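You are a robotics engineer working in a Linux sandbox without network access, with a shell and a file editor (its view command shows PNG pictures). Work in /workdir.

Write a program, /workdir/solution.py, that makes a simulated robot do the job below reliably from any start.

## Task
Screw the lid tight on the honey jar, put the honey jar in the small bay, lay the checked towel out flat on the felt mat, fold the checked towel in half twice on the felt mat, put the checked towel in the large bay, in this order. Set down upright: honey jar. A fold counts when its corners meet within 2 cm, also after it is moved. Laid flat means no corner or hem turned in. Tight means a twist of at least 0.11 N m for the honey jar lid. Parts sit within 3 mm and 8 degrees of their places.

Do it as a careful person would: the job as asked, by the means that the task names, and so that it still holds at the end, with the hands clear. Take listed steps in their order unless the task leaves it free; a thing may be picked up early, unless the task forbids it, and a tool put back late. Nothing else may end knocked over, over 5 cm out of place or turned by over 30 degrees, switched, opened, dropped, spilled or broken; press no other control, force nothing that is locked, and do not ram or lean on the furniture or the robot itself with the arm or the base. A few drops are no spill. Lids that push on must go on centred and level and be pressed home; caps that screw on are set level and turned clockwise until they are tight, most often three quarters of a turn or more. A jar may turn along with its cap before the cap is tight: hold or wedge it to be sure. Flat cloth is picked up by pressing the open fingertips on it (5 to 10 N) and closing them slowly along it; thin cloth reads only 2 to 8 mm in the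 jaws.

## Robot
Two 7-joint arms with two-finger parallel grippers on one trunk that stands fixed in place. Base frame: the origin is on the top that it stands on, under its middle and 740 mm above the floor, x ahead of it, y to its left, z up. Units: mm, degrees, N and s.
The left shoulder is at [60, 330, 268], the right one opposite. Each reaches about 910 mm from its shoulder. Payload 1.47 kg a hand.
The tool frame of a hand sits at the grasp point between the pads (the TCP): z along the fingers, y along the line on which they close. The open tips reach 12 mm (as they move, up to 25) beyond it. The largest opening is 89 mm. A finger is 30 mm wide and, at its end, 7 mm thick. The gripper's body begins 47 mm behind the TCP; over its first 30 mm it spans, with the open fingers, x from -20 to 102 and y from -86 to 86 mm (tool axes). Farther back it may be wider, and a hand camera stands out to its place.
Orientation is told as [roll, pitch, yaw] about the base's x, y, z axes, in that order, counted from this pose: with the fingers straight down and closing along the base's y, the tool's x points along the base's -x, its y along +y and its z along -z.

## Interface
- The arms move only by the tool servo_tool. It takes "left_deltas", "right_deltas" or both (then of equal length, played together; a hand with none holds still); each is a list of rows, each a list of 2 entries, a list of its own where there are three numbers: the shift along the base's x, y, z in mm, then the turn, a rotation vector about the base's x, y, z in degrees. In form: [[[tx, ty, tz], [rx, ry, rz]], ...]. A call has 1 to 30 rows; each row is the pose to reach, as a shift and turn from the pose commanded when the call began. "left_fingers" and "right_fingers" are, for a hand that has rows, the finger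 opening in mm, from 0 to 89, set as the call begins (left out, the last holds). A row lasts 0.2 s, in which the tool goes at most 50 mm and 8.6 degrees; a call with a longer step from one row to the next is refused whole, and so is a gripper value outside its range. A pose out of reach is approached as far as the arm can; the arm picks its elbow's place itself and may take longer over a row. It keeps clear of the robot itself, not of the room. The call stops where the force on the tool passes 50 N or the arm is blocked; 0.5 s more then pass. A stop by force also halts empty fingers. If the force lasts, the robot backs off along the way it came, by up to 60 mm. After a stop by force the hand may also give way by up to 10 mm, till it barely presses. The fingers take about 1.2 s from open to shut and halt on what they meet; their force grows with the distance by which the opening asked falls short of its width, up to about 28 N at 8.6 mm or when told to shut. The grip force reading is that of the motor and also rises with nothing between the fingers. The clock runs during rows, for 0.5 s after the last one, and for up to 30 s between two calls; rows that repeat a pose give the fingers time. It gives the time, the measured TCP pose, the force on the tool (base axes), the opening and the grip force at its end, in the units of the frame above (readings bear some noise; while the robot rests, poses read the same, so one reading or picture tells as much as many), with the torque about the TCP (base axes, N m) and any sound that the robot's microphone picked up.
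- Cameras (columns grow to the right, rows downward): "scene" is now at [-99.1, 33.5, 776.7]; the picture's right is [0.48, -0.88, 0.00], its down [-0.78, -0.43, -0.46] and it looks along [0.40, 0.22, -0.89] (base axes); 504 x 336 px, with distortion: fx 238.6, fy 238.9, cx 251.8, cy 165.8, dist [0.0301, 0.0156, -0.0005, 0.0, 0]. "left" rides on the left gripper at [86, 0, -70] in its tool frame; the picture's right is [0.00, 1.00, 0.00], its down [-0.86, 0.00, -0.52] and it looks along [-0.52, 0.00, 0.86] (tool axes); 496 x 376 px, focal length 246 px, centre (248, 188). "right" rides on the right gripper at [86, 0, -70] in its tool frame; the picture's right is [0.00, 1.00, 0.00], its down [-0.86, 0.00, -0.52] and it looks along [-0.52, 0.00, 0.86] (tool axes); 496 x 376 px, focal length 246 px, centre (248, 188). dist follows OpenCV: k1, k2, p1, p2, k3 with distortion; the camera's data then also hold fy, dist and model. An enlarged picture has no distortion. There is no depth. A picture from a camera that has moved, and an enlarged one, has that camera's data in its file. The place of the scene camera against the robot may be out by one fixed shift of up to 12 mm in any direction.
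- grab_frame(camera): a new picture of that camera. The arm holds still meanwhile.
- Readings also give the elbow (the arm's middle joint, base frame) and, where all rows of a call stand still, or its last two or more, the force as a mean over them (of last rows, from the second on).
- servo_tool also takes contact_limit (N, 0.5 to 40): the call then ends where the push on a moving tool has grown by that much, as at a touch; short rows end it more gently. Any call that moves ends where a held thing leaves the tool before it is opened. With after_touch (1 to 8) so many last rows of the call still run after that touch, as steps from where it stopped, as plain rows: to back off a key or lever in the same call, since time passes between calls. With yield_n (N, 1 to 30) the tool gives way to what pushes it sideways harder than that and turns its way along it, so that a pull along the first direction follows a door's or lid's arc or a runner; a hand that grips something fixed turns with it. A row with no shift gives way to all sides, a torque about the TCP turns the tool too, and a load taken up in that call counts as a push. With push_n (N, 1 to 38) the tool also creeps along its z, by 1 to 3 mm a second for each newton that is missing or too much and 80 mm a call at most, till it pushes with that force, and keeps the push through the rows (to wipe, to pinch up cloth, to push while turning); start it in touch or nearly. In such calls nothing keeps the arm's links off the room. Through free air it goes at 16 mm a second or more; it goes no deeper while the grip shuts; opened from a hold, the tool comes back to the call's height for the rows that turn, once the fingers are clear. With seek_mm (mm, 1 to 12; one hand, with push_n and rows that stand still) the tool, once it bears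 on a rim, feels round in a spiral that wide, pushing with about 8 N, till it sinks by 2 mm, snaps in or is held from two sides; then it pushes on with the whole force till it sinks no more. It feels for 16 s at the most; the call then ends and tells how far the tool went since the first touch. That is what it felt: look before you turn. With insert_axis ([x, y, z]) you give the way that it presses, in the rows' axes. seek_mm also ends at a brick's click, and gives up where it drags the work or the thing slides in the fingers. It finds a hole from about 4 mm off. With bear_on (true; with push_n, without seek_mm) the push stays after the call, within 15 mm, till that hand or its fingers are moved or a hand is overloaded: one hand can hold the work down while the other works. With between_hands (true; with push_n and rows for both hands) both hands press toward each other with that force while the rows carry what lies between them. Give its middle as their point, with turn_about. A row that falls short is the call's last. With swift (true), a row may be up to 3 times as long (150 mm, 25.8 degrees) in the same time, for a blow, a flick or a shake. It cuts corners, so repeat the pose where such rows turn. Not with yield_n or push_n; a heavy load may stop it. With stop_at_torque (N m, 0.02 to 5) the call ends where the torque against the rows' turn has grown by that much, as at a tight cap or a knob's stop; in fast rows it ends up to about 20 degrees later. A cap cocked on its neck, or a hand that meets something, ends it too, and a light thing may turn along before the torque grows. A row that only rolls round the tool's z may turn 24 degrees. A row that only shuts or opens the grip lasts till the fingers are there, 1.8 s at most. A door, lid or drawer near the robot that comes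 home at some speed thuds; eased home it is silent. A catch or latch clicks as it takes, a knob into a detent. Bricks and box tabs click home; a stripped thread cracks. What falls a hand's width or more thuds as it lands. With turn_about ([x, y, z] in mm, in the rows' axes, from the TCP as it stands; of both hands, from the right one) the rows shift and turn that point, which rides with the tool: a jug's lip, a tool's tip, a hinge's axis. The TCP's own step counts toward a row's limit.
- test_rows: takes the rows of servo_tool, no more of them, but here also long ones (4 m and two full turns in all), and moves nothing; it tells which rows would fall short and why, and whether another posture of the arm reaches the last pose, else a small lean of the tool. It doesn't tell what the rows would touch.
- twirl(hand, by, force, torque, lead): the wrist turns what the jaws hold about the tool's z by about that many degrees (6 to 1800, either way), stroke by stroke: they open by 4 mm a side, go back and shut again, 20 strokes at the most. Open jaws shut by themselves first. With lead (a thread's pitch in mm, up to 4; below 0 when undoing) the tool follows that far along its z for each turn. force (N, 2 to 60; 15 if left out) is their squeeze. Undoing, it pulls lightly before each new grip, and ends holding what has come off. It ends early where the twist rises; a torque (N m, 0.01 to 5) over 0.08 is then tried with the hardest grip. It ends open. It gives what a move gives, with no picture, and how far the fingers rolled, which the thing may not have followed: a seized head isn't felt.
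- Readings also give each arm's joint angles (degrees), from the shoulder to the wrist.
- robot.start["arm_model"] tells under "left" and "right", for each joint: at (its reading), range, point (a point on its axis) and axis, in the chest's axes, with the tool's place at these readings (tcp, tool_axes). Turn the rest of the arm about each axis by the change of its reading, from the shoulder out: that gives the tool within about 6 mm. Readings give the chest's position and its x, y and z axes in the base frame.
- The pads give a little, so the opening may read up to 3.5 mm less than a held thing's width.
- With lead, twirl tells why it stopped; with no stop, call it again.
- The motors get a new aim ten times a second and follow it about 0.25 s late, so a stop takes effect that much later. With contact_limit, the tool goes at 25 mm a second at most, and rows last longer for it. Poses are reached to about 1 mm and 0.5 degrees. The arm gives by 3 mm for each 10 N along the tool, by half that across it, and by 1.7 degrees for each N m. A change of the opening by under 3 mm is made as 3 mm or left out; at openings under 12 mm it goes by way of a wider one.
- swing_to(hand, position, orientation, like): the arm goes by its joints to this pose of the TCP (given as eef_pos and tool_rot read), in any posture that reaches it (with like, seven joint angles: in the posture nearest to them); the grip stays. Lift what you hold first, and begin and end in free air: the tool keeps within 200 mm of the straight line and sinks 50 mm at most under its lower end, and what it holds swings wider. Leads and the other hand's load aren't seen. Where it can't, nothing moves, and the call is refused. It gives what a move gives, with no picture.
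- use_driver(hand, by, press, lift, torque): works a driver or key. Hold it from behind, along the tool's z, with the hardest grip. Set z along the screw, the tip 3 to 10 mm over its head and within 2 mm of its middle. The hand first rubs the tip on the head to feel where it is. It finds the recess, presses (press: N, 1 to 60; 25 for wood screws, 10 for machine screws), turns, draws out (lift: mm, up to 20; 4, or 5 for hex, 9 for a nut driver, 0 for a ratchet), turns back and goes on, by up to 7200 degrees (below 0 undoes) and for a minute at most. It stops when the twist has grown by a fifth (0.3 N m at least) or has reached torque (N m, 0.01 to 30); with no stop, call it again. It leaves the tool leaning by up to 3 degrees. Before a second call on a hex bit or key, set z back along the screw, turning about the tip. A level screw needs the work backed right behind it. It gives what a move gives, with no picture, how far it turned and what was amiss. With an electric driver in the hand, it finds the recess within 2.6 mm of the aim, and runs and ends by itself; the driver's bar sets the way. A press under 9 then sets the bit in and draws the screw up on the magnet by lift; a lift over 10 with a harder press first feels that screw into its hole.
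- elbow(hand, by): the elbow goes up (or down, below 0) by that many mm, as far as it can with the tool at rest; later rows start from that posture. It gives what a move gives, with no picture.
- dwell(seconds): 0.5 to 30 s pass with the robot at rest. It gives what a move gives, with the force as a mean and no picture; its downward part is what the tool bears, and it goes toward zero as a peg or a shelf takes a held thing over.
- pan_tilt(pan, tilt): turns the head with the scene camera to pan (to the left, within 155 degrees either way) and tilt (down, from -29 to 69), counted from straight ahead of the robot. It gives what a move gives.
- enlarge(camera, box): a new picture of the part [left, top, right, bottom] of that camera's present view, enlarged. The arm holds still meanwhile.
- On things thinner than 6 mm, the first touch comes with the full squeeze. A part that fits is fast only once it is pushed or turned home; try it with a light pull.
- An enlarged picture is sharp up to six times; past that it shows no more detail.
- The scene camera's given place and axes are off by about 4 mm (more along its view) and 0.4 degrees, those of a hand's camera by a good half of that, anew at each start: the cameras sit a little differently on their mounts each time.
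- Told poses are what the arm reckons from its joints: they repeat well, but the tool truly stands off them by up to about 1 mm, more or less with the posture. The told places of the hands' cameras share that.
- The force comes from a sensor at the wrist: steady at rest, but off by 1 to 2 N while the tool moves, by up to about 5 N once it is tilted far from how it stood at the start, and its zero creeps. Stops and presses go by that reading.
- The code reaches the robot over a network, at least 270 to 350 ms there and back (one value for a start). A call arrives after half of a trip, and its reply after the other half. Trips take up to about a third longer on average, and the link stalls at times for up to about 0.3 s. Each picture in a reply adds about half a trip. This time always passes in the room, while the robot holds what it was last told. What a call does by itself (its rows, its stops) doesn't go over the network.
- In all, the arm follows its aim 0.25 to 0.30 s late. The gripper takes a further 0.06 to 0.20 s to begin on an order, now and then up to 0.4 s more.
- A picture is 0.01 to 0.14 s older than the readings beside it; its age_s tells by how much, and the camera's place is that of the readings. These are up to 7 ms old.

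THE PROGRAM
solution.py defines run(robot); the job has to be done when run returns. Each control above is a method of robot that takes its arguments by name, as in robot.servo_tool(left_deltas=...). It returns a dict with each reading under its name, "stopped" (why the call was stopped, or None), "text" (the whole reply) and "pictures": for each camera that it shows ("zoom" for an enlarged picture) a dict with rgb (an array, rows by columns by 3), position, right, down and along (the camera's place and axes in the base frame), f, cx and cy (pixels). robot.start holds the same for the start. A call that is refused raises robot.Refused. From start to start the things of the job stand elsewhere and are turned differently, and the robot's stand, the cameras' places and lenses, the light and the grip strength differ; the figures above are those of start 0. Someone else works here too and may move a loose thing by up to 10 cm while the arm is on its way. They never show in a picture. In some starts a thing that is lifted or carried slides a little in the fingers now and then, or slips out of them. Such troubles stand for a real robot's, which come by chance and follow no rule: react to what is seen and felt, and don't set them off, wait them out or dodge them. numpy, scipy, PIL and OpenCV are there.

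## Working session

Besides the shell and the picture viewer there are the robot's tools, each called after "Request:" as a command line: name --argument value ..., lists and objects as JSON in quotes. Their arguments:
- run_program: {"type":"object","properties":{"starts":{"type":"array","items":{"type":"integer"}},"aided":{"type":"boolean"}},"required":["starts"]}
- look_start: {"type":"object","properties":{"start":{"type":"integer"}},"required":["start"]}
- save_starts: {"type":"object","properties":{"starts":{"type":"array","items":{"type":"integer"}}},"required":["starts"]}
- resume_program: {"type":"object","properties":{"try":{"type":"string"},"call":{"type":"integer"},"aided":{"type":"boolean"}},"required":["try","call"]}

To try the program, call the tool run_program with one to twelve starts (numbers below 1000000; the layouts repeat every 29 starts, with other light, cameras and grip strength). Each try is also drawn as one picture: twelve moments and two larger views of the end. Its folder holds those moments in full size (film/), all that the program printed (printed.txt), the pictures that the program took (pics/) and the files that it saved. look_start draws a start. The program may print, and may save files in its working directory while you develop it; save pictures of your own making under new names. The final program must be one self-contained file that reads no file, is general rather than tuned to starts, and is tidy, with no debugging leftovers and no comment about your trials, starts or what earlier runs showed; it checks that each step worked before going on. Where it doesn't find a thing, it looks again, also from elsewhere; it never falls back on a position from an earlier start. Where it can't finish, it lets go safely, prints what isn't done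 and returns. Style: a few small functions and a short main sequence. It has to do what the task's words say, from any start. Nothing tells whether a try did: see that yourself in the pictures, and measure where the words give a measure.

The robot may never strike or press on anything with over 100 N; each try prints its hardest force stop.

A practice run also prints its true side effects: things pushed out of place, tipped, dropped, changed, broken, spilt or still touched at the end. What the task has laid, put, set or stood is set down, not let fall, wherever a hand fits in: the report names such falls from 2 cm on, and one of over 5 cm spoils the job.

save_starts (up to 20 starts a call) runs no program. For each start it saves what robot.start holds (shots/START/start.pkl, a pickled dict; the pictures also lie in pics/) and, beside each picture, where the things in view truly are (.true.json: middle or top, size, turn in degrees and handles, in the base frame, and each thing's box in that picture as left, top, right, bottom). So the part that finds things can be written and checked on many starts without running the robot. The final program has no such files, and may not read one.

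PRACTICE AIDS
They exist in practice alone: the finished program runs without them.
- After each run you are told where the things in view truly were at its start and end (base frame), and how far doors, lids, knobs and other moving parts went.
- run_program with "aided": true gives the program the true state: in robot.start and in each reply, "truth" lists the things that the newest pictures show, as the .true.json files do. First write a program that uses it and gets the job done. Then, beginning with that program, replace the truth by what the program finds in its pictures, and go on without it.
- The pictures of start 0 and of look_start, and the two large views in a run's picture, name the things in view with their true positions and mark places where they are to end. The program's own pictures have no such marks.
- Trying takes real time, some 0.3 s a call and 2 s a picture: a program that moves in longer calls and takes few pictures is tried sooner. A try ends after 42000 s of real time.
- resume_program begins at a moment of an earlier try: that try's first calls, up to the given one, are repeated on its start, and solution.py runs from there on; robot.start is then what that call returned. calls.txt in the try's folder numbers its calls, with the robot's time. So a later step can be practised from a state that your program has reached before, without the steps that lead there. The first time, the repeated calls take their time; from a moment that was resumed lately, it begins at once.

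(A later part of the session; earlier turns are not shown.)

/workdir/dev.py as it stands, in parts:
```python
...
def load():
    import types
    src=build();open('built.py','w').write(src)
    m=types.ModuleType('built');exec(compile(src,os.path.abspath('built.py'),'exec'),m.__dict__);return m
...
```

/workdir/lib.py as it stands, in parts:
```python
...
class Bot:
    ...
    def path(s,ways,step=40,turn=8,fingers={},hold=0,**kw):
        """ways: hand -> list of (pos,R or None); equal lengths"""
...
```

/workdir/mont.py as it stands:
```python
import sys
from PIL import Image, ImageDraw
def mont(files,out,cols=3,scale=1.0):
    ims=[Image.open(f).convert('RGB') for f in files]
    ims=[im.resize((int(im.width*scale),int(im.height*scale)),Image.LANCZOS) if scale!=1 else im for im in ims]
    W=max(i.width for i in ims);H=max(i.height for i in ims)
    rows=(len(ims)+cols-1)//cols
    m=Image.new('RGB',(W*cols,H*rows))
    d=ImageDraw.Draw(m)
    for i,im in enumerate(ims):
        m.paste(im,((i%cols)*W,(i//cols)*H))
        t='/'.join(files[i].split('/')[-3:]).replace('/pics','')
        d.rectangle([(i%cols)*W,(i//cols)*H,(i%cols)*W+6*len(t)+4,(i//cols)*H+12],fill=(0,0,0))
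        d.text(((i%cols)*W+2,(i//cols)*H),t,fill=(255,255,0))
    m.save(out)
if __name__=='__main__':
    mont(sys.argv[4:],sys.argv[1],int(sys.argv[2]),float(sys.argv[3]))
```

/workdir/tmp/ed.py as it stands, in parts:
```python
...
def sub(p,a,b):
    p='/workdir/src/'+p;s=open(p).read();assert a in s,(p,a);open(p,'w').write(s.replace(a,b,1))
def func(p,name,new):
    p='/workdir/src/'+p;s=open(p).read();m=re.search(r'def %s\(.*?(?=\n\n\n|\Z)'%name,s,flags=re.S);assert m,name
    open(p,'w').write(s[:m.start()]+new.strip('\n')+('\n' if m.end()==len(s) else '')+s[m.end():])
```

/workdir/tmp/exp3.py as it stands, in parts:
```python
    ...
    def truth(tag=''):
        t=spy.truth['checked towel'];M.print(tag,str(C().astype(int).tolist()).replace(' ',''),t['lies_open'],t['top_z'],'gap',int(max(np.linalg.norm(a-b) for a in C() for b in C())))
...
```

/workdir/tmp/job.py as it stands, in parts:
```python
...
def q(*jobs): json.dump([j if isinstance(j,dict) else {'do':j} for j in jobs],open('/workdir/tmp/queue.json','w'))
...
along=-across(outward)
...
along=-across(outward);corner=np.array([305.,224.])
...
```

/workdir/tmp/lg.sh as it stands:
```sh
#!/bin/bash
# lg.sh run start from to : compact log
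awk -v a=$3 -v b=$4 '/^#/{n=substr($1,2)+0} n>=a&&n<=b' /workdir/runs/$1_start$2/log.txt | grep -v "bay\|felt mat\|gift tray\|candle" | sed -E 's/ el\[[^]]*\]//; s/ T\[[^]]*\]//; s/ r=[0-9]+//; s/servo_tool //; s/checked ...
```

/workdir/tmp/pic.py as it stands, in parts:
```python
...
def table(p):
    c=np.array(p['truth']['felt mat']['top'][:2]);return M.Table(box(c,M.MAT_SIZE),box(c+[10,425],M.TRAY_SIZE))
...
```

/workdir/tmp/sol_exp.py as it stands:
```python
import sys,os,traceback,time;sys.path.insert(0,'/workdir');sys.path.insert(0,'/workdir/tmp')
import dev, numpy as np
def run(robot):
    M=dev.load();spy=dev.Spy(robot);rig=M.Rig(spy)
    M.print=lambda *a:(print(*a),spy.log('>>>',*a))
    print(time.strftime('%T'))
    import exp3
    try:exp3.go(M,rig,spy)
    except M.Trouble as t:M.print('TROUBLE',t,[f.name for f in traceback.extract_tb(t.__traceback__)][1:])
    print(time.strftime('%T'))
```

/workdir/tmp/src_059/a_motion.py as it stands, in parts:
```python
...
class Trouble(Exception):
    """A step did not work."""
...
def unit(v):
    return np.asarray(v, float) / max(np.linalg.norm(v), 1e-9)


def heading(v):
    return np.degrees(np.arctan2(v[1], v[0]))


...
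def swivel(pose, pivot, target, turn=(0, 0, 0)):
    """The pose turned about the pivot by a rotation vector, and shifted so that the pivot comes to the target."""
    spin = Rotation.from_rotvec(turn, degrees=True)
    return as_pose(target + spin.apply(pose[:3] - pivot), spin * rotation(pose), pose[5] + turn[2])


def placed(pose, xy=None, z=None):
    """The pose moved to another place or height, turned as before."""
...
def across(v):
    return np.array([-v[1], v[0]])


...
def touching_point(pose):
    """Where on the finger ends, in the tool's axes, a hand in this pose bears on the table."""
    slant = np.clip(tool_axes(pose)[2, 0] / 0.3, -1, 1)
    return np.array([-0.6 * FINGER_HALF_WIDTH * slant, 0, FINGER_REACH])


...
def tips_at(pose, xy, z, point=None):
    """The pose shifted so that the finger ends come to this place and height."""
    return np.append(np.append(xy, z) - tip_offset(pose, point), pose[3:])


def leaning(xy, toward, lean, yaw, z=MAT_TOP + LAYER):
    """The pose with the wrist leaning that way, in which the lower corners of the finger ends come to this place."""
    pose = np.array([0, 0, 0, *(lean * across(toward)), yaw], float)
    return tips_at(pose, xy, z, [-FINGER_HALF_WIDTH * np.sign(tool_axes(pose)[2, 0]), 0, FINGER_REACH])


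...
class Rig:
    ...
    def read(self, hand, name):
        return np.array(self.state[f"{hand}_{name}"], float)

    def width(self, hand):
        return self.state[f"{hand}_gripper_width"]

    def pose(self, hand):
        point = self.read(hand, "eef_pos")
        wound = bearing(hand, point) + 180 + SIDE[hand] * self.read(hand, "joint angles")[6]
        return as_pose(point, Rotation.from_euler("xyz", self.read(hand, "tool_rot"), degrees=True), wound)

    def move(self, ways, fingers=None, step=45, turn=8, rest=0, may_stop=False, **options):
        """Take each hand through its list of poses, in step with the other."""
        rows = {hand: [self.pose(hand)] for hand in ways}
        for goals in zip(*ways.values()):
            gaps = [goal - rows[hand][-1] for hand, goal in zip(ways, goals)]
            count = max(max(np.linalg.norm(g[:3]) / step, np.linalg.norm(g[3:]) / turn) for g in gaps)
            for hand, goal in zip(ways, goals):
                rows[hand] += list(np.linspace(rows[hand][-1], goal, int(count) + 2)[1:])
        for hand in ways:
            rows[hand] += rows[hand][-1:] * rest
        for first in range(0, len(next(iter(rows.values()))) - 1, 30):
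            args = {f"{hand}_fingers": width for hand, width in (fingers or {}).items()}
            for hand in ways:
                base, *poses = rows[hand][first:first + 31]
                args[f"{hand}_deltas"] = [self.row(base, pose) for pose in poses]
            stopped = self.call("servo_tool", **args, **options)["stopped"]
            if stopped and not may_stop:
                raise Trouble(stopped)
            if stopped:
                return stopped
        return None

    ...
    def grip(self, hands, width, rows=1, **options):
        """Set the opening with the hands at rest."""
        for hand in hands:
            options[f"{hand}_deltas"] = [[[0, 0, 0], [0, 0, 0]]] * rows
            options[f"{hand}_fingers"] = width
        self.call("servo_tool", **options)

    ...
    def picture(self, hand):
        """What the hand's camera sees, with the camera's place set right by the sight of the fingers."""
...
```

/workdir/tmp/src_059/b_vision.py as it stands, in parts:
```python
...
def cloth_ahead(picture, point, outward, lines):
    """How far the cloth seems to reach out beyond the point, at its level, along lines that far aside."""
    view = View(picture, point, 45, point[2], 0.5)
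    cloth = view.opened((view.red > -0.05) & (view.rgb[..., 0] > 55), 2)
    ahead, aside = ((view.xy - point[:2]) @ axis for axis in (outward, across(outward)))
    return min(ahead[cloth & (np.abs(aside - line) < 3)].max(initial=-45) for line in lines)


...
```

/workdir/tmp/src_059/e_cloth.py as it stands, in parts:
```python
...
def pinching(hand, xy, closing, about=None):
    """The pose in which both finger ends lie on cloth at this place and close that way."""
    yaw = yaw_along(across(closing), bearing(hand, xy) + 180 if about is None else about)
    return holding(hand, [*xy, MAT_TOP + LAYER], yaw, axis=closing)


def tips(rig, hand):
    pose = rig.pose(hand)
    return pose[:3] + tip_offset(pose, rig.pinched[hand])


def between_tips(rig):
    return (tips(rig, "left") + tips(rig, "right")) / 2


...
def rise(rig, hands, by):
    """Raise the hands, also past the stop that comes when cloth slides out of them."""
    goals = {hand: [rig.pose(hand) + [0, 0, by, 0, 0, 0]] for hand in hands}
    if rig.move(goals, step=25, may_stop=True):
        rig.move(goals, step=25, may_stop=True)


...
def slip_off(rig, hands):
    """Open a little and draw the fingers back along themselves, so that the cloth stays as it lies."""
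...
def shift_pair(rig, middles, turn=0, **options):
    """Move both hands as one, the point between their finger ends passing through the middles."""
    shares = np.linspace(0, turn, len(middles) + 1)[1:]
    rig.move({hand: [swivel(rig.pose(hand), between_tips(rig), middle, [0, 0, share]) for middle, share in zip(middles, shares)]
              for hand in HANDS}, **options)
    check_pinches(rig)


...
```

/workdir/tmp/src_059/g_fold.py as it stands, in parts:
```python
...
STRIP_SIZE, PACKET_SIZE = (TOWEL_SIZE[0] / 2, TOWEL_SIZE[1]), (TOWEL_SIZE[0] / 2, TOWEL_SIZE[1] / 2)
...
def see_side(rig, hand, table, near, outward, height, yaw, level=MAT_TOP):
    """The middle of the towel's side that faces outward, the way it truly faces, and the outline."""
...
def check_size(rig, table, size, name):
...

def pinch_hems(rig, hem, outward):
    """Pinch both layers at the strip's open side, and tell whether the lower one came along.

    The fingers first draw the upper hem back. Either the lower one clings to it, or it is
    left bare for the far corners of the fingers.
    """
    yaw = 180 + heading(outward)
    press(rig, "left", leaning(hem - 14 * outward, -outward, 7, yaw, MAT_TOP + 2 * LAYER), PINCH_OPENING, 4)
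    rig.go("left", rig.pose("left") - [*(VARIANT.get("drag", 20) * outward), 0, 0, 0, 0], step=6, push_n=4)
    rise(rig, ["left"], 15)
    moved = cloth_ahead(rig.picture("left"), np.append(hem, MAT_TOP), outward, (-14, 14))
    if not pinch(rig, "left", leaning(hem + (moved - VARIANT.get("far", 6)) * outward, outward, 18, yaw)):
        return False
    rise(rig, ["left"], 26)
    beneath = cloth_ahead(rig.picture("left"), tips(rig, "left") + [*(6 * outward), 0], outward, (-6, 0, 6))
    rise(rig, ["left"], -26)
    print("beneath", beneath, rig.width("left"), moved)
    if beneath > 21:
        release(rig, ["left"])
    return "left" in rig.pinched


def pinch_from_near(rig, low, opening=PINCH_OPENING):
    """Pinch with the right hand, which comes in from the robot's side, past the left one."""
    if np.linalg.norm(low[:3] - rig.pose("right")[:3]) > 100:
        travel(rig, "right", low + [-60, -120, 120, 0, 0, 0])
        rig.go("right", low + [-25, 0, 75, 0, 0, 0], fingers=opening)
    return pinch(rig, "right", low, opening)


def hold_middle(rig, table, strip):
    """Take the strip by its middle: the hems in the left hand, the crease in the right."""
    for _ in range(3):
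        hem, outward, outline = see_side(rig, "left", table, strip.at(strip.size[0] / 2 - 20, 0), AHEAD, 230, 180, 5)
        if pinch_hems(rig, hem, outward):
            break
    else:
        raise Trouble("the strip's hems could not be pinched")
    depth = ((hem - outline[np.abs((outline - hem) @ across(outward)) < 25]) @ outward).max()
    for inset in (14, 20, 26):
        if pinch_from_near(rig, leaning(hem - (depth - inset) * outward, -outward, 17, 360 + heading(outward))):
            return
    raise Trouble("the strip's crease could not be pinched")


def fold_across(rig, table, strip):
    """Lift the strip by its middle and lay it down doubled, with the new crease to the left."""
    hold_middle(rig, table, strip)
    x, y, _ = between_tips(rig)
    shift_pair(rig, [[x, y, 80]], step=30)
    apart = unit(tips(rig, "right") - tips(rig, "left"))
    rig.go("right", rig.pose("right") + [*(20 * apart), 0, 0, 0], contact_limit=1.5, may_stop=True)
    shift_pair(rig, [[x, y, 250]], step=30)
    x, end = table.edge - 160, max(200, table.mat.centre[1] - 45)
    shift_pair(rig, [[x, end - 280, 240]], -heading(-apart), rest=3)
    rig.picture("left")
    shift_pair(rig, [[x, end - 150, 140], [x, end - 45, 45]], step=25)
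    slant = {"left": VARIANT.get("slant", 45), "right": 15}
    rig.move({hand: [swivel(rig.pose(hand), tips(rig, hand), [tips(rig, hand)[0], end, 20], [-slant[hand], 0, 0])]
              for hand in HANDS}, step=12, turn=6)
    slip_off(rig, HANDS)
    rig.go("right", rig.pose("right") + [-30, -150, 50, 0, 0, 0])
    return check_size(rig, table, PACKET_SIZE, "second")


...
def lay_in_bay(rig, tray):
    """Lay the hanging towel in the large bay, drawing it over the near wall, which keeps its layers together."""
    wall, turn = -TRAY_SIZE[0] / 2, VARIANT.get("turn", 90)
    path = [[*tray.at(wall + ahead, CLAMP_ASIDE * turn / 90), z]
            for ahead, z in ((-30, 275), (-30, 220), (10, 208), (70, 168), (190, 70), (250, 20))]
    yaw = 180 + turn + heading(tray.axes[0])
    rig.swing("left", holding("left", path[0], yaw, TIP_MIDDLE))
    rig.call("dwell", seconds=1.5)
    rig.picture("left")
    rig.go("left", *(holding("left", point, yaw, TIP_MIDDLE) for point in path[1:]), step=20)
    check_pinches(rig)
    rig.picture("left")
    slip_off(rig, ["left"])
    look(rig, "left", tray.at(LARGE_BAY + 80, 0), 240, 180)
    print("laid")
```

View /workdir/tmp/m.png

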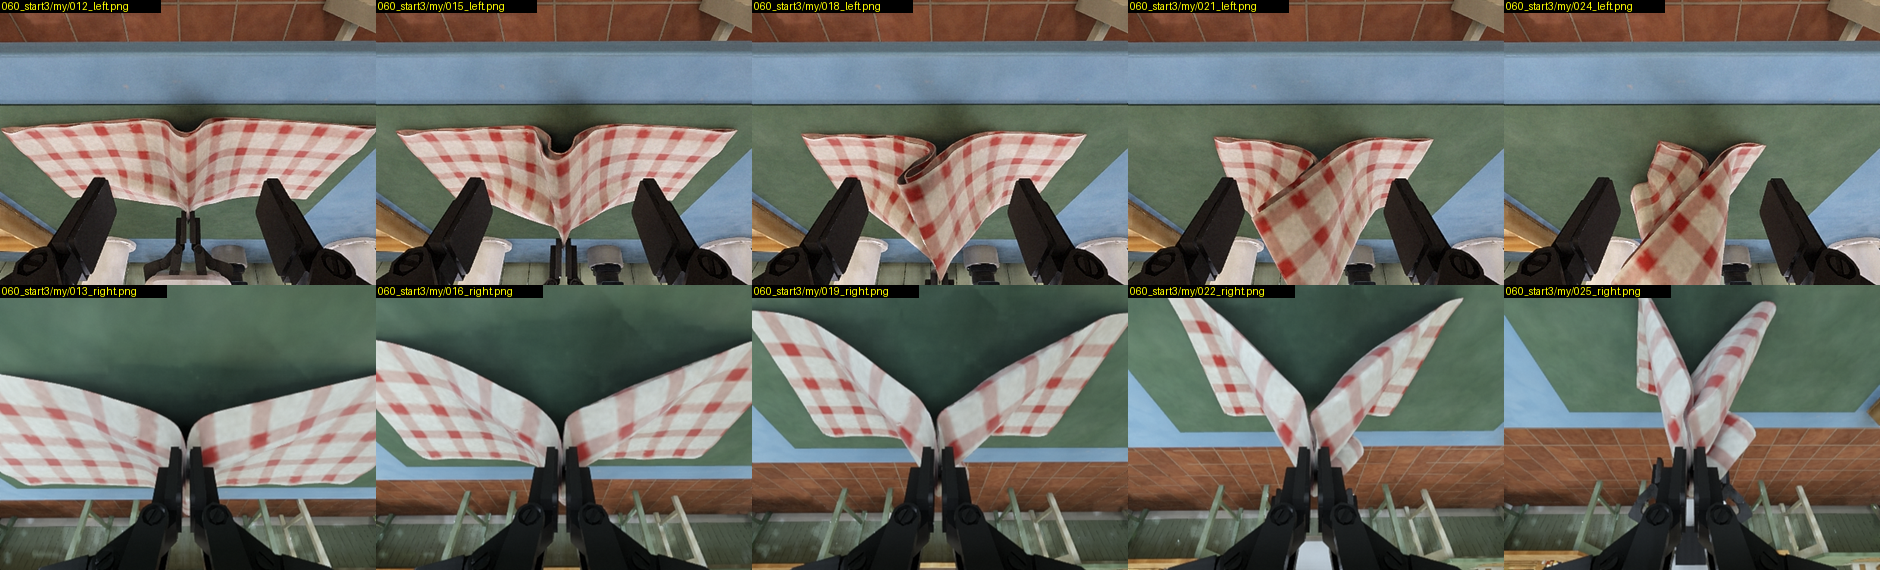

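```bash
cd /workdir; cat tmp/ed.py; python3 - <<'E'
import sys;sys.path.insert(0,'tmp')
from ed import *
s=open('src/g_fold.py').read()
a=s.index('def pinch_hems');b=s.index('def pinch_from_near')
open('src/g_fold.py','w').write(s[:a]+s[b:])
func('g_fold','hold_middle','''def hold_middle(rig, table, strip):
    """Take the strip by its middle. Lifting the crease raises a ridge in both layers, whose open end is then gripped."""
    hem, outward, outline = see_side(rig, "left", table, strip.at(strip.size[0] / 2 - 20, 0), AHEAD, 230, 180, 5)
    depth = ((hem - outline[np.abs((outline - hem) @ across(outward)) < 25]) @ outward).max()
    grasp = leaning(hem - VARIANT.get("inset", 10) * outward, outward, 15, 180 + heading(outward), VARIANT.get("tip", 13))
    rig.go("left", grasp + [*(30 * outward), 85, 0, 0, 0])
    if not any(pinch_from_near(rig, leaning(hem - (depth - inset) * outward, -outward, 17, 360 + heading(outward)))
               for inset in (14, 20, 26)):
        raise Trouble("the strip's crease could not be pinched")
    rise(rig, ["right"], VARIANT.get("lift", 60) - tips(rig, "right")[2])
    rig.picture("left")
    rig.go("left", placed(grasp, z=grasp[2] + 50), grasp, step=25)
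    rig.picture("left")
    rig.grip(["left"], 0)
    rig.pinched["left"] = touching_point(grasp)
    rise(rig, ["left"], 42)
    rig.picture("left")
    print("ridge", rig.width("left"))
''') if False else None
E
cat tmp/ed.py | head -30
```

```text
import re
def sub(p,a,b):
    p='/workdir/src/'+p;s=open(p).read();assert a in s,(p,a);open(p,'w').write(s.replace(a,b,1))
def func(p,name,new):
    p='/workdir/src/'+p;s=open(p).read();m=re.search(r'def %s\(.*?(?=\n\n\n|\Z)'%name,s,flags=re.S);assert m,name
    open(p,'w').write(s[:m.start()]+new.strip('\n')+('\n' if m.end()==len(s) else '')+s[m.end():])
import re
def sub(p,a,b):
    p='/workdir/src/'+p;s=open(p).read();assert a in s,(p,a);open(p,'w').write(s.replace(a,b,1))
def func(p,name,new):
    p='/workdir/src/'+p;s=open(p).read();m=re.search(r'def %s\(.*?(?=\n\n\n|\Z)'%name,s,flags=re.S);assert m,name
    open(p,'w').write(s[:m.start()]+new.strip('\n')+('\n' if m.end()==len(s) else '')+s[m.end():])
```

```bash
cd /workdir; python3 - <<'E'
import sys;sys.path.insert(0,'tmp')
from ed import *
func('g_fold.py','hold_middle','''def hold_middle(rig, table, strip):
    """Take the strip by its middle. Lifting the crease raises a ridge in both layers, whose open end is then gripped."""
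    hem, outward, outline = see_side(rig, "left", table, strip.at(strip.size[0] / 2 - 20, 0), AHEAD, 230, 180, 5)
    depth = ((hem - outline[np.abs((outline - hem) @ across(outward)) < 25]) @ outward).max()
    grasp = leaning(hem - VARIANT.get("inset", 10) * outward, outward, 15, 180 + heading(outward), VARIANT.get("tip", 13))
    rig.go("left", grasp + [*(30 * outward), 85, 0, 0, 0])
    if not any(pinch_from_near(rig, leaning(hem - (depth - inset) * outward, -outward, 17, 360 + heading(outward)))
               for inset in (14, 20, 26)):
        raise Trouble("the strip's crease could not be pinched")
    rise(rig, ["right"], VARIANT.get("lift", 60) - tips(rig, "right")[2])
    rig.picture("left")
    rig.go("left", placed(grasp, z=grasp[2] + 50), grasp, step=25)
    rig.picture("left")
    rig.grip(["left"], 0)
    rig.pinched["left"] = touching_point(grasp)
    rise(rig, ["left"], 42)
    rig.picture("left")
    print("ridge", rig.width("left"))
''')
E
grep -n "def pinch_hems" src/g_fold.py; cat > tmp/j1.py <<'E'
from job import *
q('''
p=fold_across(rig,table,box([430,120],STRIP_SIZE));truth('folded')
''')
E
python3 tmp/j1.py; cp tmp/sol_exp.py solution.py
```

```text
(no output)
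```

Request:
resume_program --try "019_start3" --call 164 --aided true

```text
start 3: the program ran to its end; ended at 404 s after 33 calls; force stops 0; side effects: none; picture: runs/061_start3/film.png
truly, at the start (base frame, mm): honey jar middle [442.0, -174.0, 31.0], turned -157.0 degrees; honey jar lid middle [188.0, -174.0, 6.0], turned -61.0 degrees; small bay top [477.0, 585.0, 6.0], turned 90.0 degrees; checked towel middle [339.0, 221.0, 26.0], its own corners [[237.0, 115.0, 5.0], [281.0, 251.0, 4.0], [437.0, 284.0, 4.0], [399.0, 149.0, 22.0]], 25% lying open; felt mat top [315.0, 160.0, 3.0], turned 90.0 degrees; large bay top [280.0, 585.0, 6.0], turned 90.0 degrees; gift tray middle [325.0, 585.0, 20.0], turned -90.0 degrees
truly, at the end (base frame, mm): honey jar middle [479.0, 583.0, 37.0], turned -129.0 degrees; honey jar lid middle [479.0, 583.0, 64.0], turned 54.0 degrees; small bay top [477.0, 585.0, 6.0], turned 90.0 degrees; checked towel middle [395.0, 117.0, 9.0], its own corners [[460.0, 22.0, 4.0], [476.0, 16.0, 4.0], [474.0, 13.0, 4.0], [453.0, 14.0, 4.0]], 24% lying open; felt mat top [315.0, 160.0, 3.0], turned 90.0 degrees; large bay top [280.0, 585.0, 6.0], turned 90.0 degrees
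06:17:01

side [array([510.8, 348. ]), array([ 509.2, -114. ])]
ridge 4.3
second [388.3 113.7] [171.1 248.4] 0.9224489856250506
folded [[460,22,4],[476,16,4],[474,13,4],[453,14,4]] 0.24 31.0 gap 23
06:28:49
```

```bash
cd /workdir; d=runs/061_start3/my; python3 mont.py tmp/m.png 3 1.2 $(ls $d/*_left.png); grep "^#\|checked towel" runs/061_start3/log.txt | cut -c1-130 | grep -B1 "checked" | grep -v '^--' | paste - - | sed -E 's/ +/ /g; s/servo_tool//; s/checked towel//' | tail -22; uptime; nproc
```

```text
#1 t=342.1 r=12  travel<look left_fingers=89	 *  [[511, 348, 6], [513, -106, 5], [512, -110, 4], [511, 347, 5]] open=0.52 top=11
#9 t=360.8 r=185  nip<pinch push_n=7 right_fingers=0	 *  [[497, 342, 7], [498, -101, 5], [497, -105, 4], [498, 343, 5]] open=0.49 top=23
#10 t=361.9 r=203  rise<nip 	 *  [[496, 340, 7], [498, -101, 5], [497, -105, 4], [497, 341, 5]] open=0.49 top=31
#11 t=363.2 r=222  rise<hold_middle 	 *  [[492, 323, 7], [496, -87, 5], [495, -91, 4], [494, 324, 5]] open=0.45 top=77
#12 t=363.2 r=227 grab_frame hold_middle<fold_across camera=left	 *  [[492, 323, 7], [496, -87, 5], [495, -91, 4], [494, 324, 5]] open=0.45 top=78
#15 t=369.6 r=323  hold_middle<fold_across left_fingers=0	 *  [[495, 310, 6], [499, -74, 5], [498, -79, 4], [497, 312, 5]] open=0.43 top=78
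#16 t=370.9 r=344  rise<hold_middle 	 *  [[502, 297, 6], [505, -62, 5], [503, -68, 4], [503, 298, 4]] open=0.39 top=95
#18 t=372.5 r=370  shift_pair<fold_across 	 *  [[508, 282, 6], [510, -49, 5], [509, -55, 4], [508, 284, 4]] open=0.36 top=117
#19 t=374.0 r=396  fold_across<<module> contact_limit=1.5	 *  [[508, 280, 6], [511, -47, 5], [509, -53, 4], [509, 282, 4]] open=0.36 top=116
#20 t=376.1 r=433  shift_pair<fold_across 	 *  [[508, 104, 65], [508, 79, 68], [521, 95, 60], [518, 103, 61]] open=0.06 top=286
#21 t=378.6 r=474  shift_pair<fold_across 	 *  [[463, -107, 57], [452, -127, 58], [459, -120, 48], [465, -107, 51]] open=0.06 top=276
#22 t=378.6 r=482 grab_frame fold_across<<module> camera=left	 *  [[462, -79, 55], [459, -100, 54], [469, -87, 46], [469, -81, 49]] open=0.06 top=276
#23 t=383.5 r=562  shift_pair<fold_across 	 *  [[446, 6, 16], [459, -10, 16], [461, -7, 12], [441, 4, 6]] open=0.21 top=81
#24 t=385.9 r=606  fold_across<<module> 	 *  [[460, 22, 4], [477, 18, 4], [475, 14, 4], [453, 15, 4]] open=0.23 top=47
#25 t=387.9 r=634  slip_off<fold_across left_fingers=22 right_fingers=22	 *  [[460, 22, 4], [476, 17, 4], [475, 13, 4], [453, 14, 4]] open=0.24 top=40
#26 t=389.6 r=652  slip_off<fold_across 	 *  [[460, 22, 4], [476, 16, 4], [474, 13, 4], [453, 14, 4]] open=0.24 top=31
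 06:29:50 up 1 day,  4:10,  0 users,  load average: 0.32, 0.08, 0.02
2
```

View /workdir/tmp/m.png

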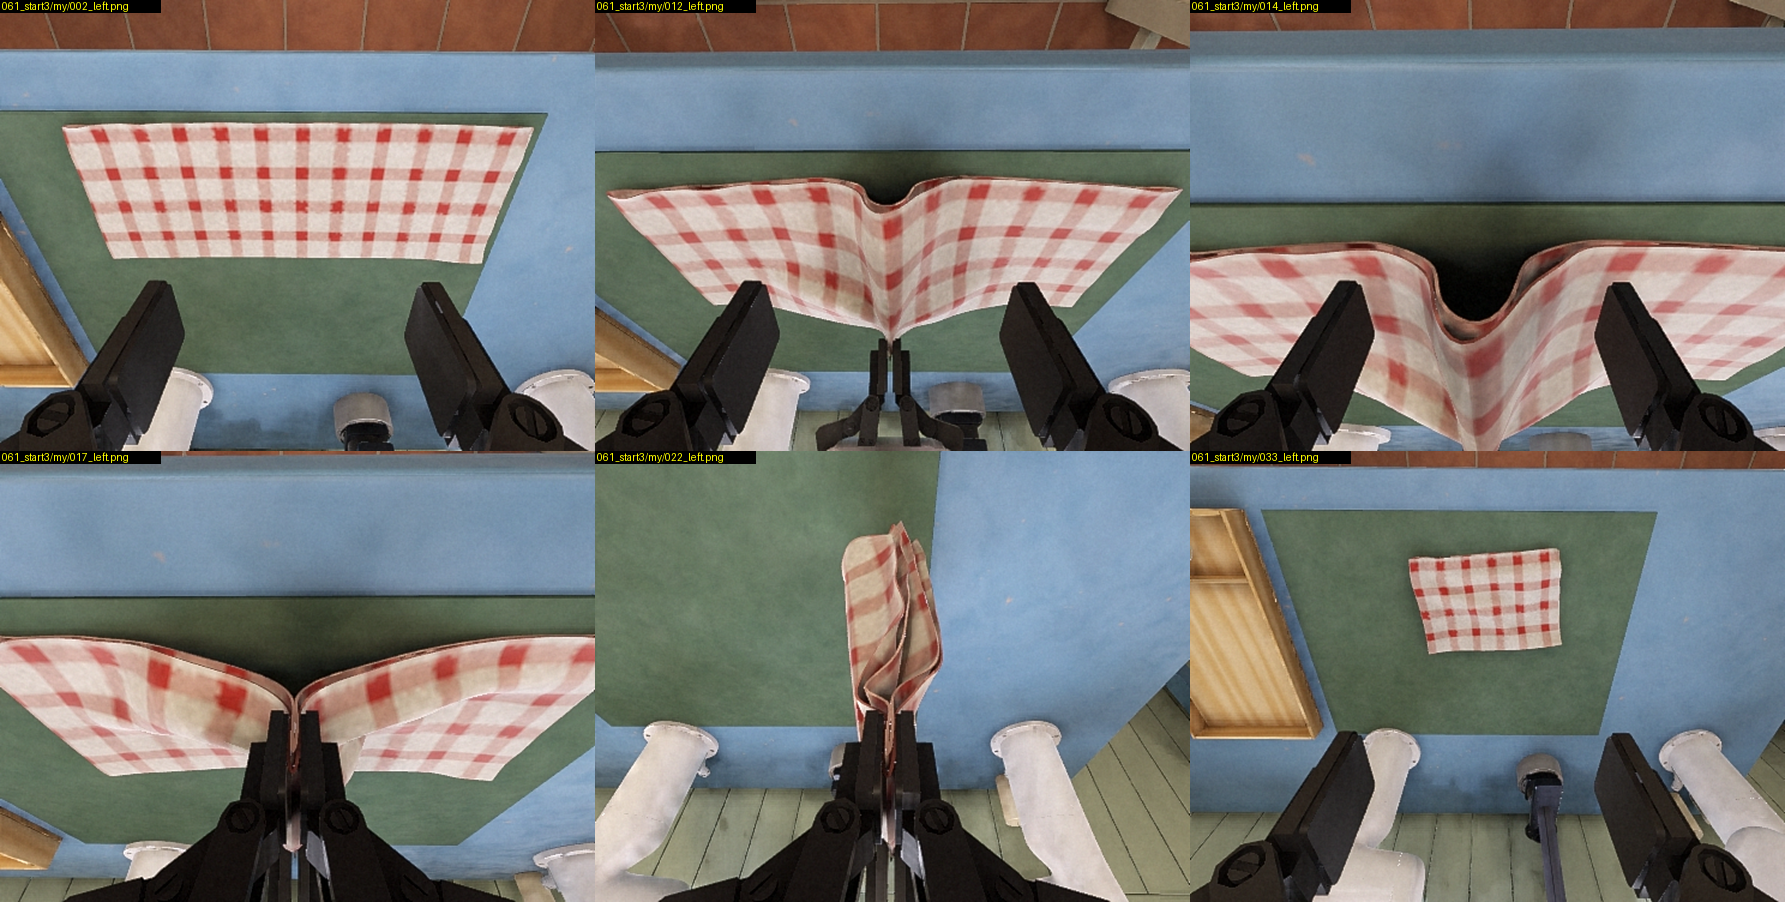

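```bash
cd /workdir; for s in 41 51; do grep "^#\|checked towel\|^>>>" runs/059_start$s/log.txt | cut -c1-130 | grep -B1 "checked" | grep -v '^--' | paste - - | sed -E 's/ +/ /g; s/servo_tool//; s/checked towel//; s/ r=[0-9]*//' | tail -13; echo; done
```

```text
#244 t=492.9  clamp_packet<fold_and_stow 	 *  [[404, -5, 8], [415, 11, 4], [407, -3, 5], [401, -5, 6]] open=0.24 top=76
#248 t=498.3  clamp_packet<fold_and_stow 	 *  [[404, -5, 8], [415, 11, 4], [407, -3, 5], [401, -5, 6]] open=0.24 top=48
#249 t=500.2  slip_off<clamp_packet right_fingers=22	 *  [[404, -5, 8], [415, 11, 4], [407, -3, 5], [401, -5, 6]] open=0.25 top=48
#250 t=501.8  slip_off<clamp_packet 	 *  [[404, -5, 8], [415, 11, 4], [407, -3, 5], [401, -5, 6]] open=0.25 top=47
#254 t=512.0  clamp_packet<fold_and_stow left_fingers=0	 *  [[404, -5, 8], [415, 11, 4], [407, -3, 5], [401, -5, 6]] open=0.23 top=65
#256 t=517.5  carry<clamp_packet 	 *  [[406, 78, 112], [408, 94, 116], [406, 87, 108], [398, 83, 106]] open=0.05 top=341
#257 t=522.1 swing_to lay_in_bay<fold_and_stow 	 *  [[64, 469, 96], [86, 477, 100], [72, 471, 92], [65, 479, 90]] open=0.05 top=325
#258 t=524.4 dwell lay_in_bay<fold_and_stow seconds=1.5	 *  [[62, 467, 96], [87, 478, 99], [71, 469, 92], [63, 478, 89]] open=0.05 top=325
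#259 t=524.4 grab_frame lay_in_bay<fold_and_stow camera=left	 *  [[62, 467, 96], [84, 475, 100], [71, 469, 92], [63, 477, 89]] open=0.05 top=325
#260 t=530.9  lay_in_bay<fold_and_stow 	 *  [[158, 453, 10], [176, 447, 7], [161, 449, 8], [155, 459, 10]] open=0.22 top=71
#261 t=530.9 grab_frame lay_in_bay<fold_and_stow camera=left	 *  [[158, 453, 10], [175, 447, 7], [161, 449, 8], [155, 459, 10]] open=0.22 top=71
#262 t=533.4  slip_off<lay_in_bay left_fingers=22	 *  [[158, 453, 10], [175, 447, 7], [161, 449, 8], [155, 459, 9]] open=0.23 top=68
#263 t=535.0  slip_off<lay_in_bay 	 *  [[158, 453, 10], [175, 447, 7], [161, 449, 8], [155, 459, 10]] open=0.26 top=31

#252 t=503.2  nip<pinch push_n=7 right_fingers=0	 *  [[483, 46, 4], [466, 37, 11], [498, 32, 4], [465, 28, 4]] open=0.25 top=35
#253 t=504.3  rise<nip 	 *  [[483, 46, 4], [466, 37, 11], [498, 32, 4], [465, 28, 4]] open=0.25 top=40
#254 t=505.9  clamp_packet<fold_and_stow 	 *  [[483, 49, 4], [467, 39, 11], [498, 36, 4], [465, 30, 4]] open=0.24 top=75
#258 t=511.4  clamp_packet<fold_and_stow 	 *  [[483, 50, 4], [466, 39, 11], [498, 36, 4], [465, 31, 4]] open=0.25 top=45
#259 t=513.4  slip_off<clamp_packet right_fingers=22	 *  [[483, 50, 4], [466, 39, 11], [498, 36, 4], [465, 30, 4]] open=0.25 top=44
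#260 t=515.9  slip_off<clamp_packet 	 *  [[483, 50, 4], [466, 39, 11], [498, 36, 4], [465, 31, 4]] open=0.25 top=42
#264 t=526.6  clamp_packet<fold_and_stow left_fingers=0	 *  [[483, 49, 4], [467, 39, 11], [498, 36, 4], [465, 30, 4]] open=0.23 top=64
#266 t=532.3  carry<clamp_packet 	 *  [[466, 126, 113], [449, 97, 112], [476, 107, 89], [457, 107, 87]] open=0.06 top=339
#267 t=537.2 swing_to lay_in_bay<fold_and_stow 	 *  [[113, 617, 98], [84, 635, 96], [99, 610, 73], [99, 627, 71]] open=0.06 top=324
#268 t=539.5 dwell lay_in_bay<fold_and_stow seconds=1.5	 *  [[113, 617, 97], [84, 635, 96], [99, 609, 74], [97, 627, 71]] open=0.06 top=324
#270 t=545.4  lay_in_bay<fold_and_stow 	 *  [[217, 609, 7], [209, 631, 15], [186, 609, 7], [185, 633, 7]] open=0.23 top=70
#272 t=547.8  slip_off<lay_in_bay left_fingers=22	 *  [[217, 609, 7], [208, 631, 15], [186, 610, 7], [185, 633, 7]] open=0.24 top=67
#273 t=549.5  slip_off<lay_in_bay 	 *  [[217, 609, 7], [208, 631, 15], [186, 610, 7], [185, 634, 7]] open=0.27 top=37
```

```bash
cd /workdir; python3 - <<'E'
import sys;sys.path.insert(0,'tmp')
from ed import *
func('g_fold.py','hold_middle','''def grip_ridge(rig, hem, outward):
    """Close the left hand on the open end of the ridge and bring it level; tell whether both layers came along."""
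    grasp = leaning(hem - VARIANT.get("inset", 10) * outward, outward, 18, 180 + heading(outward), VARIANT.get("tip", 13))
    rig.go("left", placed(grasp, z=grasp[2] + 50), grasp, step=25, fingers=OPEN)
    rig.picture("left")
    rig.grip(["left"], 0)
    rig.pinched["left"] = touching_point(grasp)
    pivot = tips(rig, "right") + [0, 0, 18]
    rig.go("left", swivel(rig.pose("left"), pivot, pivot, [*(-VARIANT.get("level", 12) * across(outward)), 0]), step=10, turn=4)
    beneath = cloth_ahead(rig.picture("left"), tips(rig, "left") + [*(6 * outward), 0], outward, (-6, 0, 6))
    print("beneath", beneath, rig.width("left"), 0)
    return beneath < 21 and rig.width("left") > 1.3


def hold_middle(rig, table, strip):
    """Take the strip by its middle. Lifting the crease raises a ridge in both layers, right across to the hems."""
    hem, outward, outline = see_side(rig, "left", table, strip.at(strip.size[0] / 2 - 20, 0), AHEAD, 230, 180, 5)
    hem -= VARIANT.get("bias", 0) * across(outward)
    depth = ((hem - outline[np.abs((outline - hem) @ across(outward)) < 25]) @ outward).max()
    rig.go("left", leaning(hem + 20 * outward, outward, 18, 180 + heading(outward), 100))
    if not any(pinch_from_near(rig, leaning(hem - (depth - inset) * outward, -outward, 17, 360 + heading(outward)))
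               for inset in (14, 20, 26)):
        raise Trouble("the strip's crease could not be pinched")
    rise(rig, ["right"], VARIANT.get("lift", 55) - tips(rig, "right")[2])
    rig.picture("left")
    if not grip_ridge(rig, hem, outward):
        raise Trouble("the strip's hems could not be gripped")
''')
func('g_fold.py','fold_across','''def fold_across(rig, table, strip):
    """Lift the strip by its middle and lay it down doubled, with the new crease to the left."""
    hold_middle(rig, table, strip)
    apart = unit((tips(rig, "right") - tips(rig, "left"))[:2])
    rig.go("right", rig.pose("right") + [*(15 * apart), 0, 0, 0, 0], contact_limit=VARIANT.get("taut", 1.5), may_stop=True)
    x, y, _ = between_tips(rig)
    shift_pair(rig, [[x, y, 235]], step=25)
    x, end = table.edge - 160, max(200, table.mat.centre[1] - 45)
    shift_pair(rig, [[x, end - 300, 225]], -heading(-apart), step=30, rest=5)
    rig.picture("left")
    shift_pair(rig, [[x, end - 200, 135], [x, end - VARIANT.get("drag", 90), 40]], step=20)
    slant = {"left": VARIANT.get("slant", 45), "right": 15}
    rig.move({hand: [swivel(rig.pose(hand), tips(rig, hand), [tips(rig, hand)[0], end, 20], [-slant[hand], 0, 0])]
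              for hand in HANDS}, step=12, turn=6)
    slip_off(rig, HANDS)
    rig.go("right", rig.pose("right") + [-30, -150, 50, 0, 0, 0])
    return check_size(rig, table, PACKET_SIZE, "second")
''')
sub('g_fold.py','VARIANT.get("turn", 90)','VARIANT.get("turn", -90)')
E
cat > tmp/j1.py <<'E'
from job import *
q('''
p=fold_across(rig,table,box([430,120],STRIP_SIZE));truth('folded')
''')
E
cat > tmp/cs.sh <<'E'
#!/bin/bash
# cs.sh dir from to: corner history
awk -v a=${2:-0} -v b=${3:-9999} '/^#/{n=substr($1,2)+0} n>=a&&n<=b' /workdir/runs/$1/log.txt | grep "^#\|checked towel" | cut -c1-130 | grep -B1 "checked" | grep -v '^--' | paste - - | sed -E 's/ +/ /g; s/servo_tool//; s/checked towel//; s/ [rt]=[0-9.]*//g; s/<[a-z_<>]*//; s/, /,/g; s/ open=[0-9.]*//; s/_fingers//g' | tr -d '\t*'
E
chmod +x tmp/cs.sh; python3 tmp/j1.py; python3 - <<'E'
import sys;sys.path.insert(0,'/workdir');import dev,numpy as np
M=dev.load();o=np.array([1.,0]);g=M.leaning(np.array([507.,0]),o,18,180,13);print(g)
p=np.array([370,0,73.]);print(M.swivel(g,p,p,[*(-12*M.across(o)),0]))
E
```

```text
[500.3   0.   40.9  -0.   18.  180. ]
[504.1   0.   68.7   0.    6.  180. ]
```

Request:
resume_program --try "019_start3" --call 164 --aided true

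```text
start 3: the program ran to its end; ended at 401 s after 32 calls; force stops 0; side effects: none; picture: runs/062_start3/film.png
truly, at the start (base frame, mm): honey jar middle [442.0, -174.0, 31.0], turned -157.0 degrees; honey jar lid middle [188.0, -174.0, 6.0], turned -61.0 degrees; small bay top [477.0, 585.0, 6.0], turned 90.0 degrees; checked towel middle [339.0, 221.0, 26.0], its own corners [[237.0, 115.0, 5.0], [281.0, 251.0, 4.0], [437.0, 284.0, 4.0], [399.0, 149.0, 22.0]], 25% lying open; felt mat top [315.0, 160.0, 3.0], turned 90.0 degrees; large bay top [280.0, 585.0, 6.0], turned 90.0 degrees; gift tray middle [325.0, 585.0, 20.0], turned -90.0 degrees
truly, at the end (base frame, mm): honey jar middle [479.0, 583.0, 37.0], turned -129.0 degrees; honey jar lid middle [479.0, 583.0, 64.0], turned 54.0 degrees; small bay top [477.0, 585.0, 6.0], turned 90.0 degrees; checked towel middle [391.0, 107.0, 7.0], its own corners [[467.0, 18.0, 4.0], [482.0, 13.0, 5.0], [478.0, -9.0, 4.0], [464.0, -6.0, 4.0]], 27% lying open; felt mat top [315.0, 160.0, 3.0], turned 90.0 degrees; large bay top [280.0, 585.0, 6.0], turned 90.0 degrees
06:31:53

side [array([510.8, 348. ]), array([ 509.2, -114. ])]
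beneath 6.49184890036372 4.0 0
second [387.3 107.5] [181.6 254.9] 0.9164861628961511
TROUBLE the second fold is not even ['go', '<module>', 'fold_across', 'check_size']
06:41:04
```

```bash
cd /workdir; d=runs/062_start3/my; python3 mont.py tmp/m.png 3 1.2 $(ls $d/*_left.png); tmp/cs.sh 062_start3; bash tmp/lg.sh 062 3 15 21 | cut -c1-200
```

```text
#1  travel left=89   [[511,348,6],[513,-106,5],[512,-110,4],[511,347,5]] top=11
#9  nip push_n=7 right=0   [[500,337,7],[498,-98,6],[497,-103,4],[502,340,6]] top=34
#10  rise    [[499,333,7],[498,-97,6],[498,-103,4],[501,338,7]] top=37
#11  rise    [[496,319,7],[497,-84,6],[496,-93,4],[498,326,7]] top=74
#15  grip_ridge left=0   [[502,306,6],[502,-70,5],[498,-88,4],[499,319,10]] top=74
#16  grip_ridge    [[505,301,6],[503,-67,5],[498,-85,4],[500,314,9]] top=79
#18  fold_across contact_limit=1.5   [[505,301,6],[503,-67,5],[498,-84,4],[501,314,9]] top=75
#19  shift_pair    [[501,131,39],[507,111,39],[503,113,16],[496,137,21]] top=261
#20  shift_pair    [[456,-92,29],[460,-102,29],[457,-100,7],[451,-84,12]] top=252
#21 grab_frame fold_across camera=left   [[456,-95,29],[460,-106,29],[457,-105,7],[451,-88,11]] top=252
#22  shift_pair    [[459,-53,4],[471,-74,4],[467,-94,5],[453,-82,4]] top=67
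#23  fold_across    [[467,18,4],[482,14,5],[478,-8,4],[464,-6,4]] top=43
#24  slip_off left=22 right=22   [[467,18,4],[482,14,5],[478,-9,4],[464,-6,4]] top=37
#25  slip_off    [[467,18,4],[482,13,5],[478,-9,4],[464,-6,4]] top=28

#15 t=366.9 grip_ridge<hold_middle left=0  l [499.5 117.1 42. ] [ 0 -18 180] F[0.3 0.6 0.8] w=4.0/21.7 j7=17  * [[502,306,6],[502,-70,5],[498,-88,4],[499,319,10]] open=0.44 top=74 
#16 t=368.4 grip_ridge<hold_middle   l [502.9 117.5 68.5] [ 0 -6 180] F[-0.2 0.9 0.4] w=4.0/21.9 j7=21  * [[505,301,6],[503,-67,5],[498,-85,4],[500,314,9]] open=0.43 top=79 
#17 t=368.4 grab_frame grip_ridge<hold_middle camera=left >>> beneath 6.49184890036372 4.0 0 
#18 t=370.5 fold_across<<module> contact_limit=1.5  r [365.9 117.2 82.9] [ 0 -17 0] F[ 0.2 -0.2 -0.1] w=1.9/22.1 j7=-96  * [[505,301,6],[503,-67,5],[498,-84,4],[501,314,9]] open=0.43 top=75 
#19 t=373.0 shift_pair<fold_across   l [502.5 117.2 254.1] [ 0 -6 180] F[-0.2 0.8 0.3] w=4.0/21.4 j7=23  r [366.5 117. 269. ] [ 0 -17 0] F[ 0.1 -0.1 -0.4] w=1.9/21.7 j7=-110  * [[501,131,39],[507,111,
#20 t=376.5 shift_pair<fold_across   l [456.1 -99.9 244.8] [ 0 -6 180] F[0.2 0.8 1. ] w=4.0/22.5 j7=46  r [ 319.8 -100.1 259.6] [ 0 -17 0] F[ 0.3 -0.2 -0.2] w=1.9/21.4 j7=-124  * [[456,-92,29],[460,-1
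#21 t=376.5 grab_frame fold_across<<module> camera=left  * [[456,-95,29],[460,-106,29],[457,-105,7],[451,-88,11]] open=0.06 top=252 
```

View /workdir/tmp/m.png

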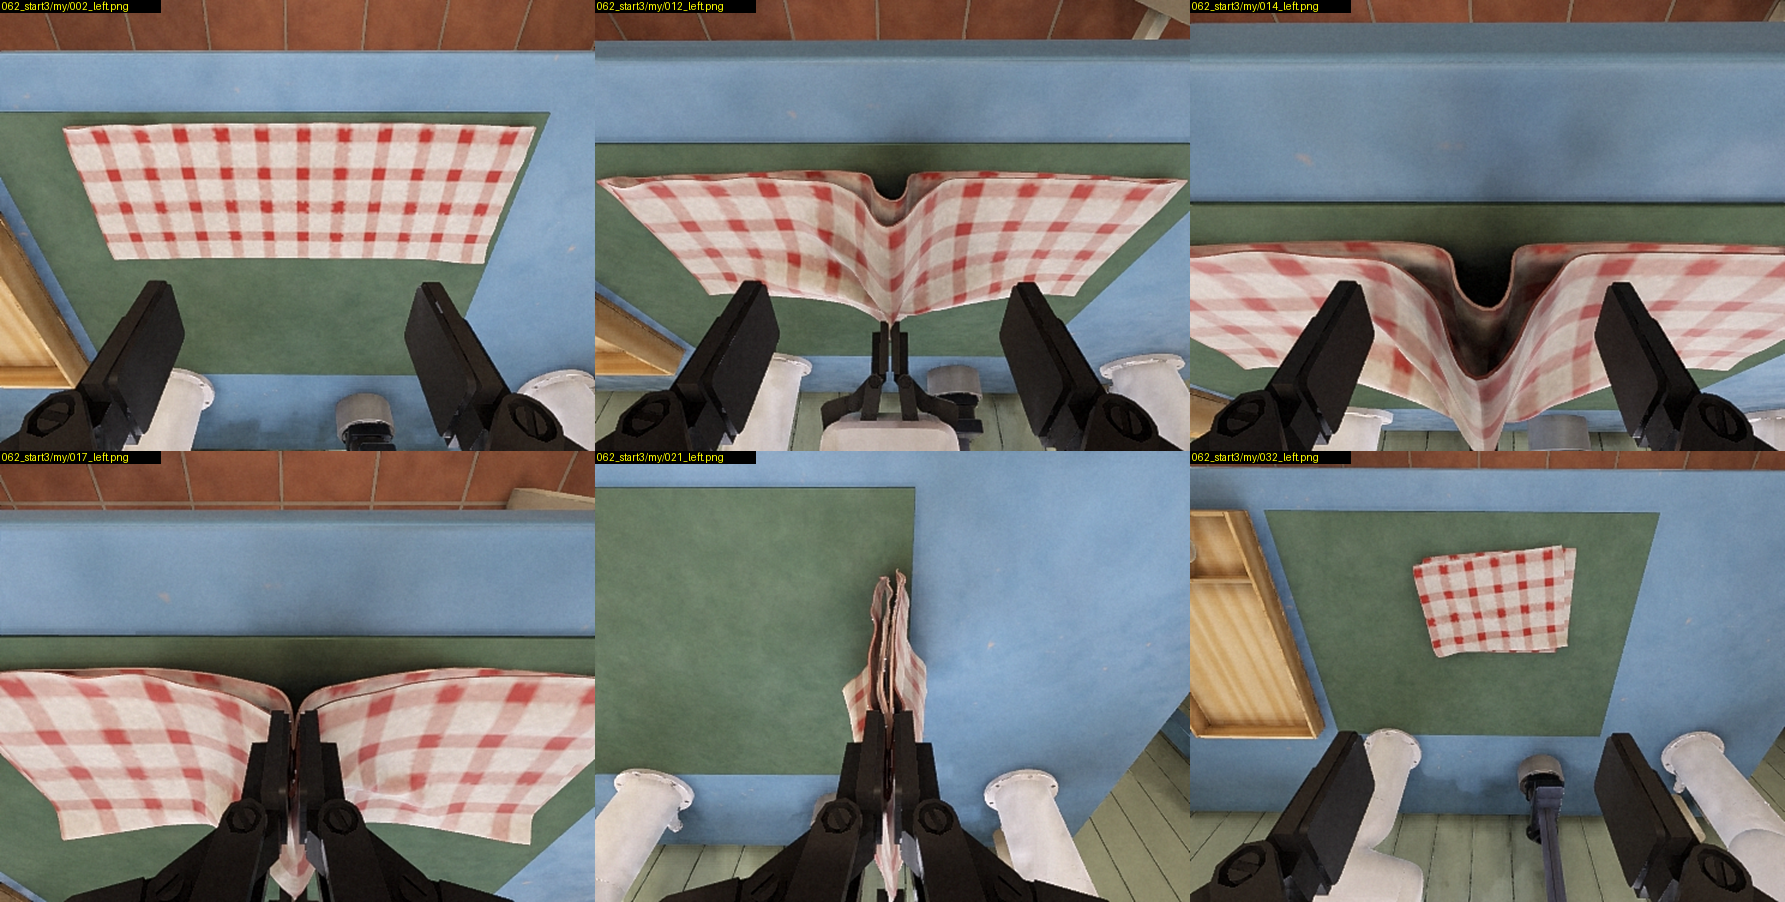

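```bash
cd /workdir; python3 - <<'E'
import sys;sys.path.insert(0,'tmp')
from ed import *
func('g_fold.py','grip_ridge','''def grip_ridge(rig, hem, outward):
    """Close the left hand on the open end of the ridge and bring it level; tell whether both layers came along."""
    grasp = leaning(hem - VARIANT.get("inset", 8) * outward, outward, 30, 180 + heading(outward), VARIANT.get("tip", 11))
    rig.go("left", placed(grasp, z=grasp[2] + 50), grasp, step=25, fingers=OPEN)
    rig.picture("left")
    rig.grip(["left"], 0)
    rig.pinched["left"] = TIP_MIDDLE
    level = swivel(rig.pose("left"), tips(rig, "left"), tips(rig, "left"), [*(-12 * across(outward)), 0])
    rig.go("left", tips_at(level, tips(rig, "left")[:2], tips(rig, "right")[2] - VARIANT.get("sag", 4), TIP_MIDDLE), step=10, turn=4)
    beneath = cloth_ahead(rig.picture("left"), tips(rig, "left") + [*(15 * outward), 0], outward, (-6, 0, 6))
    print("beneath", beneath, rig.width("left"), rig.width("right"))
    return beneath < 21 and rig.width("left") > 1.3
''')
func('g_fold.py','hold_middle','''def hold_middle(rig, table, strip):
    """Take the strip by its middle. Lifting the crease raises a ridge in both layers, right across to the hems."""
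    hem, outward, outline = see_side(rig, "left", table, strip.at(strip.size[0] / 2 - 20, 0), AHEAD, 230, 180, 5)
    hem -= VARIANT.get("bias", 0) * across(outward)
    depth = ((hem - outline[np.abs((outline - hem) @ across(outward)) < 25]) @ outward).max()
    rig.go("left", leaning(hem + 20 * outward, outward, 30, 180 + heading(outward), 100))
    spots = [hem - (depth - VARIANT.get("over", 8) - more) * outward for more in (0, 4, 8)]
    if not any(pinch_from_near(rig, pinching("right", spot, across(outward), 360), VARIANT.get("wide", 60)) for spot in spots):
        raise Trouble("the strip's crease could not be pinched")
    rise(rig, ["right"], VARIANT.get("lift", 42) - tips(rig, "right")[2])
    rig.picture("left")
    if not grip_ridge(rig, hem, outward):
        raise Trouble("the strip's hems could not be gripped")
''')
E
python3 tmp/j1.py
```

```text
(no output)
```

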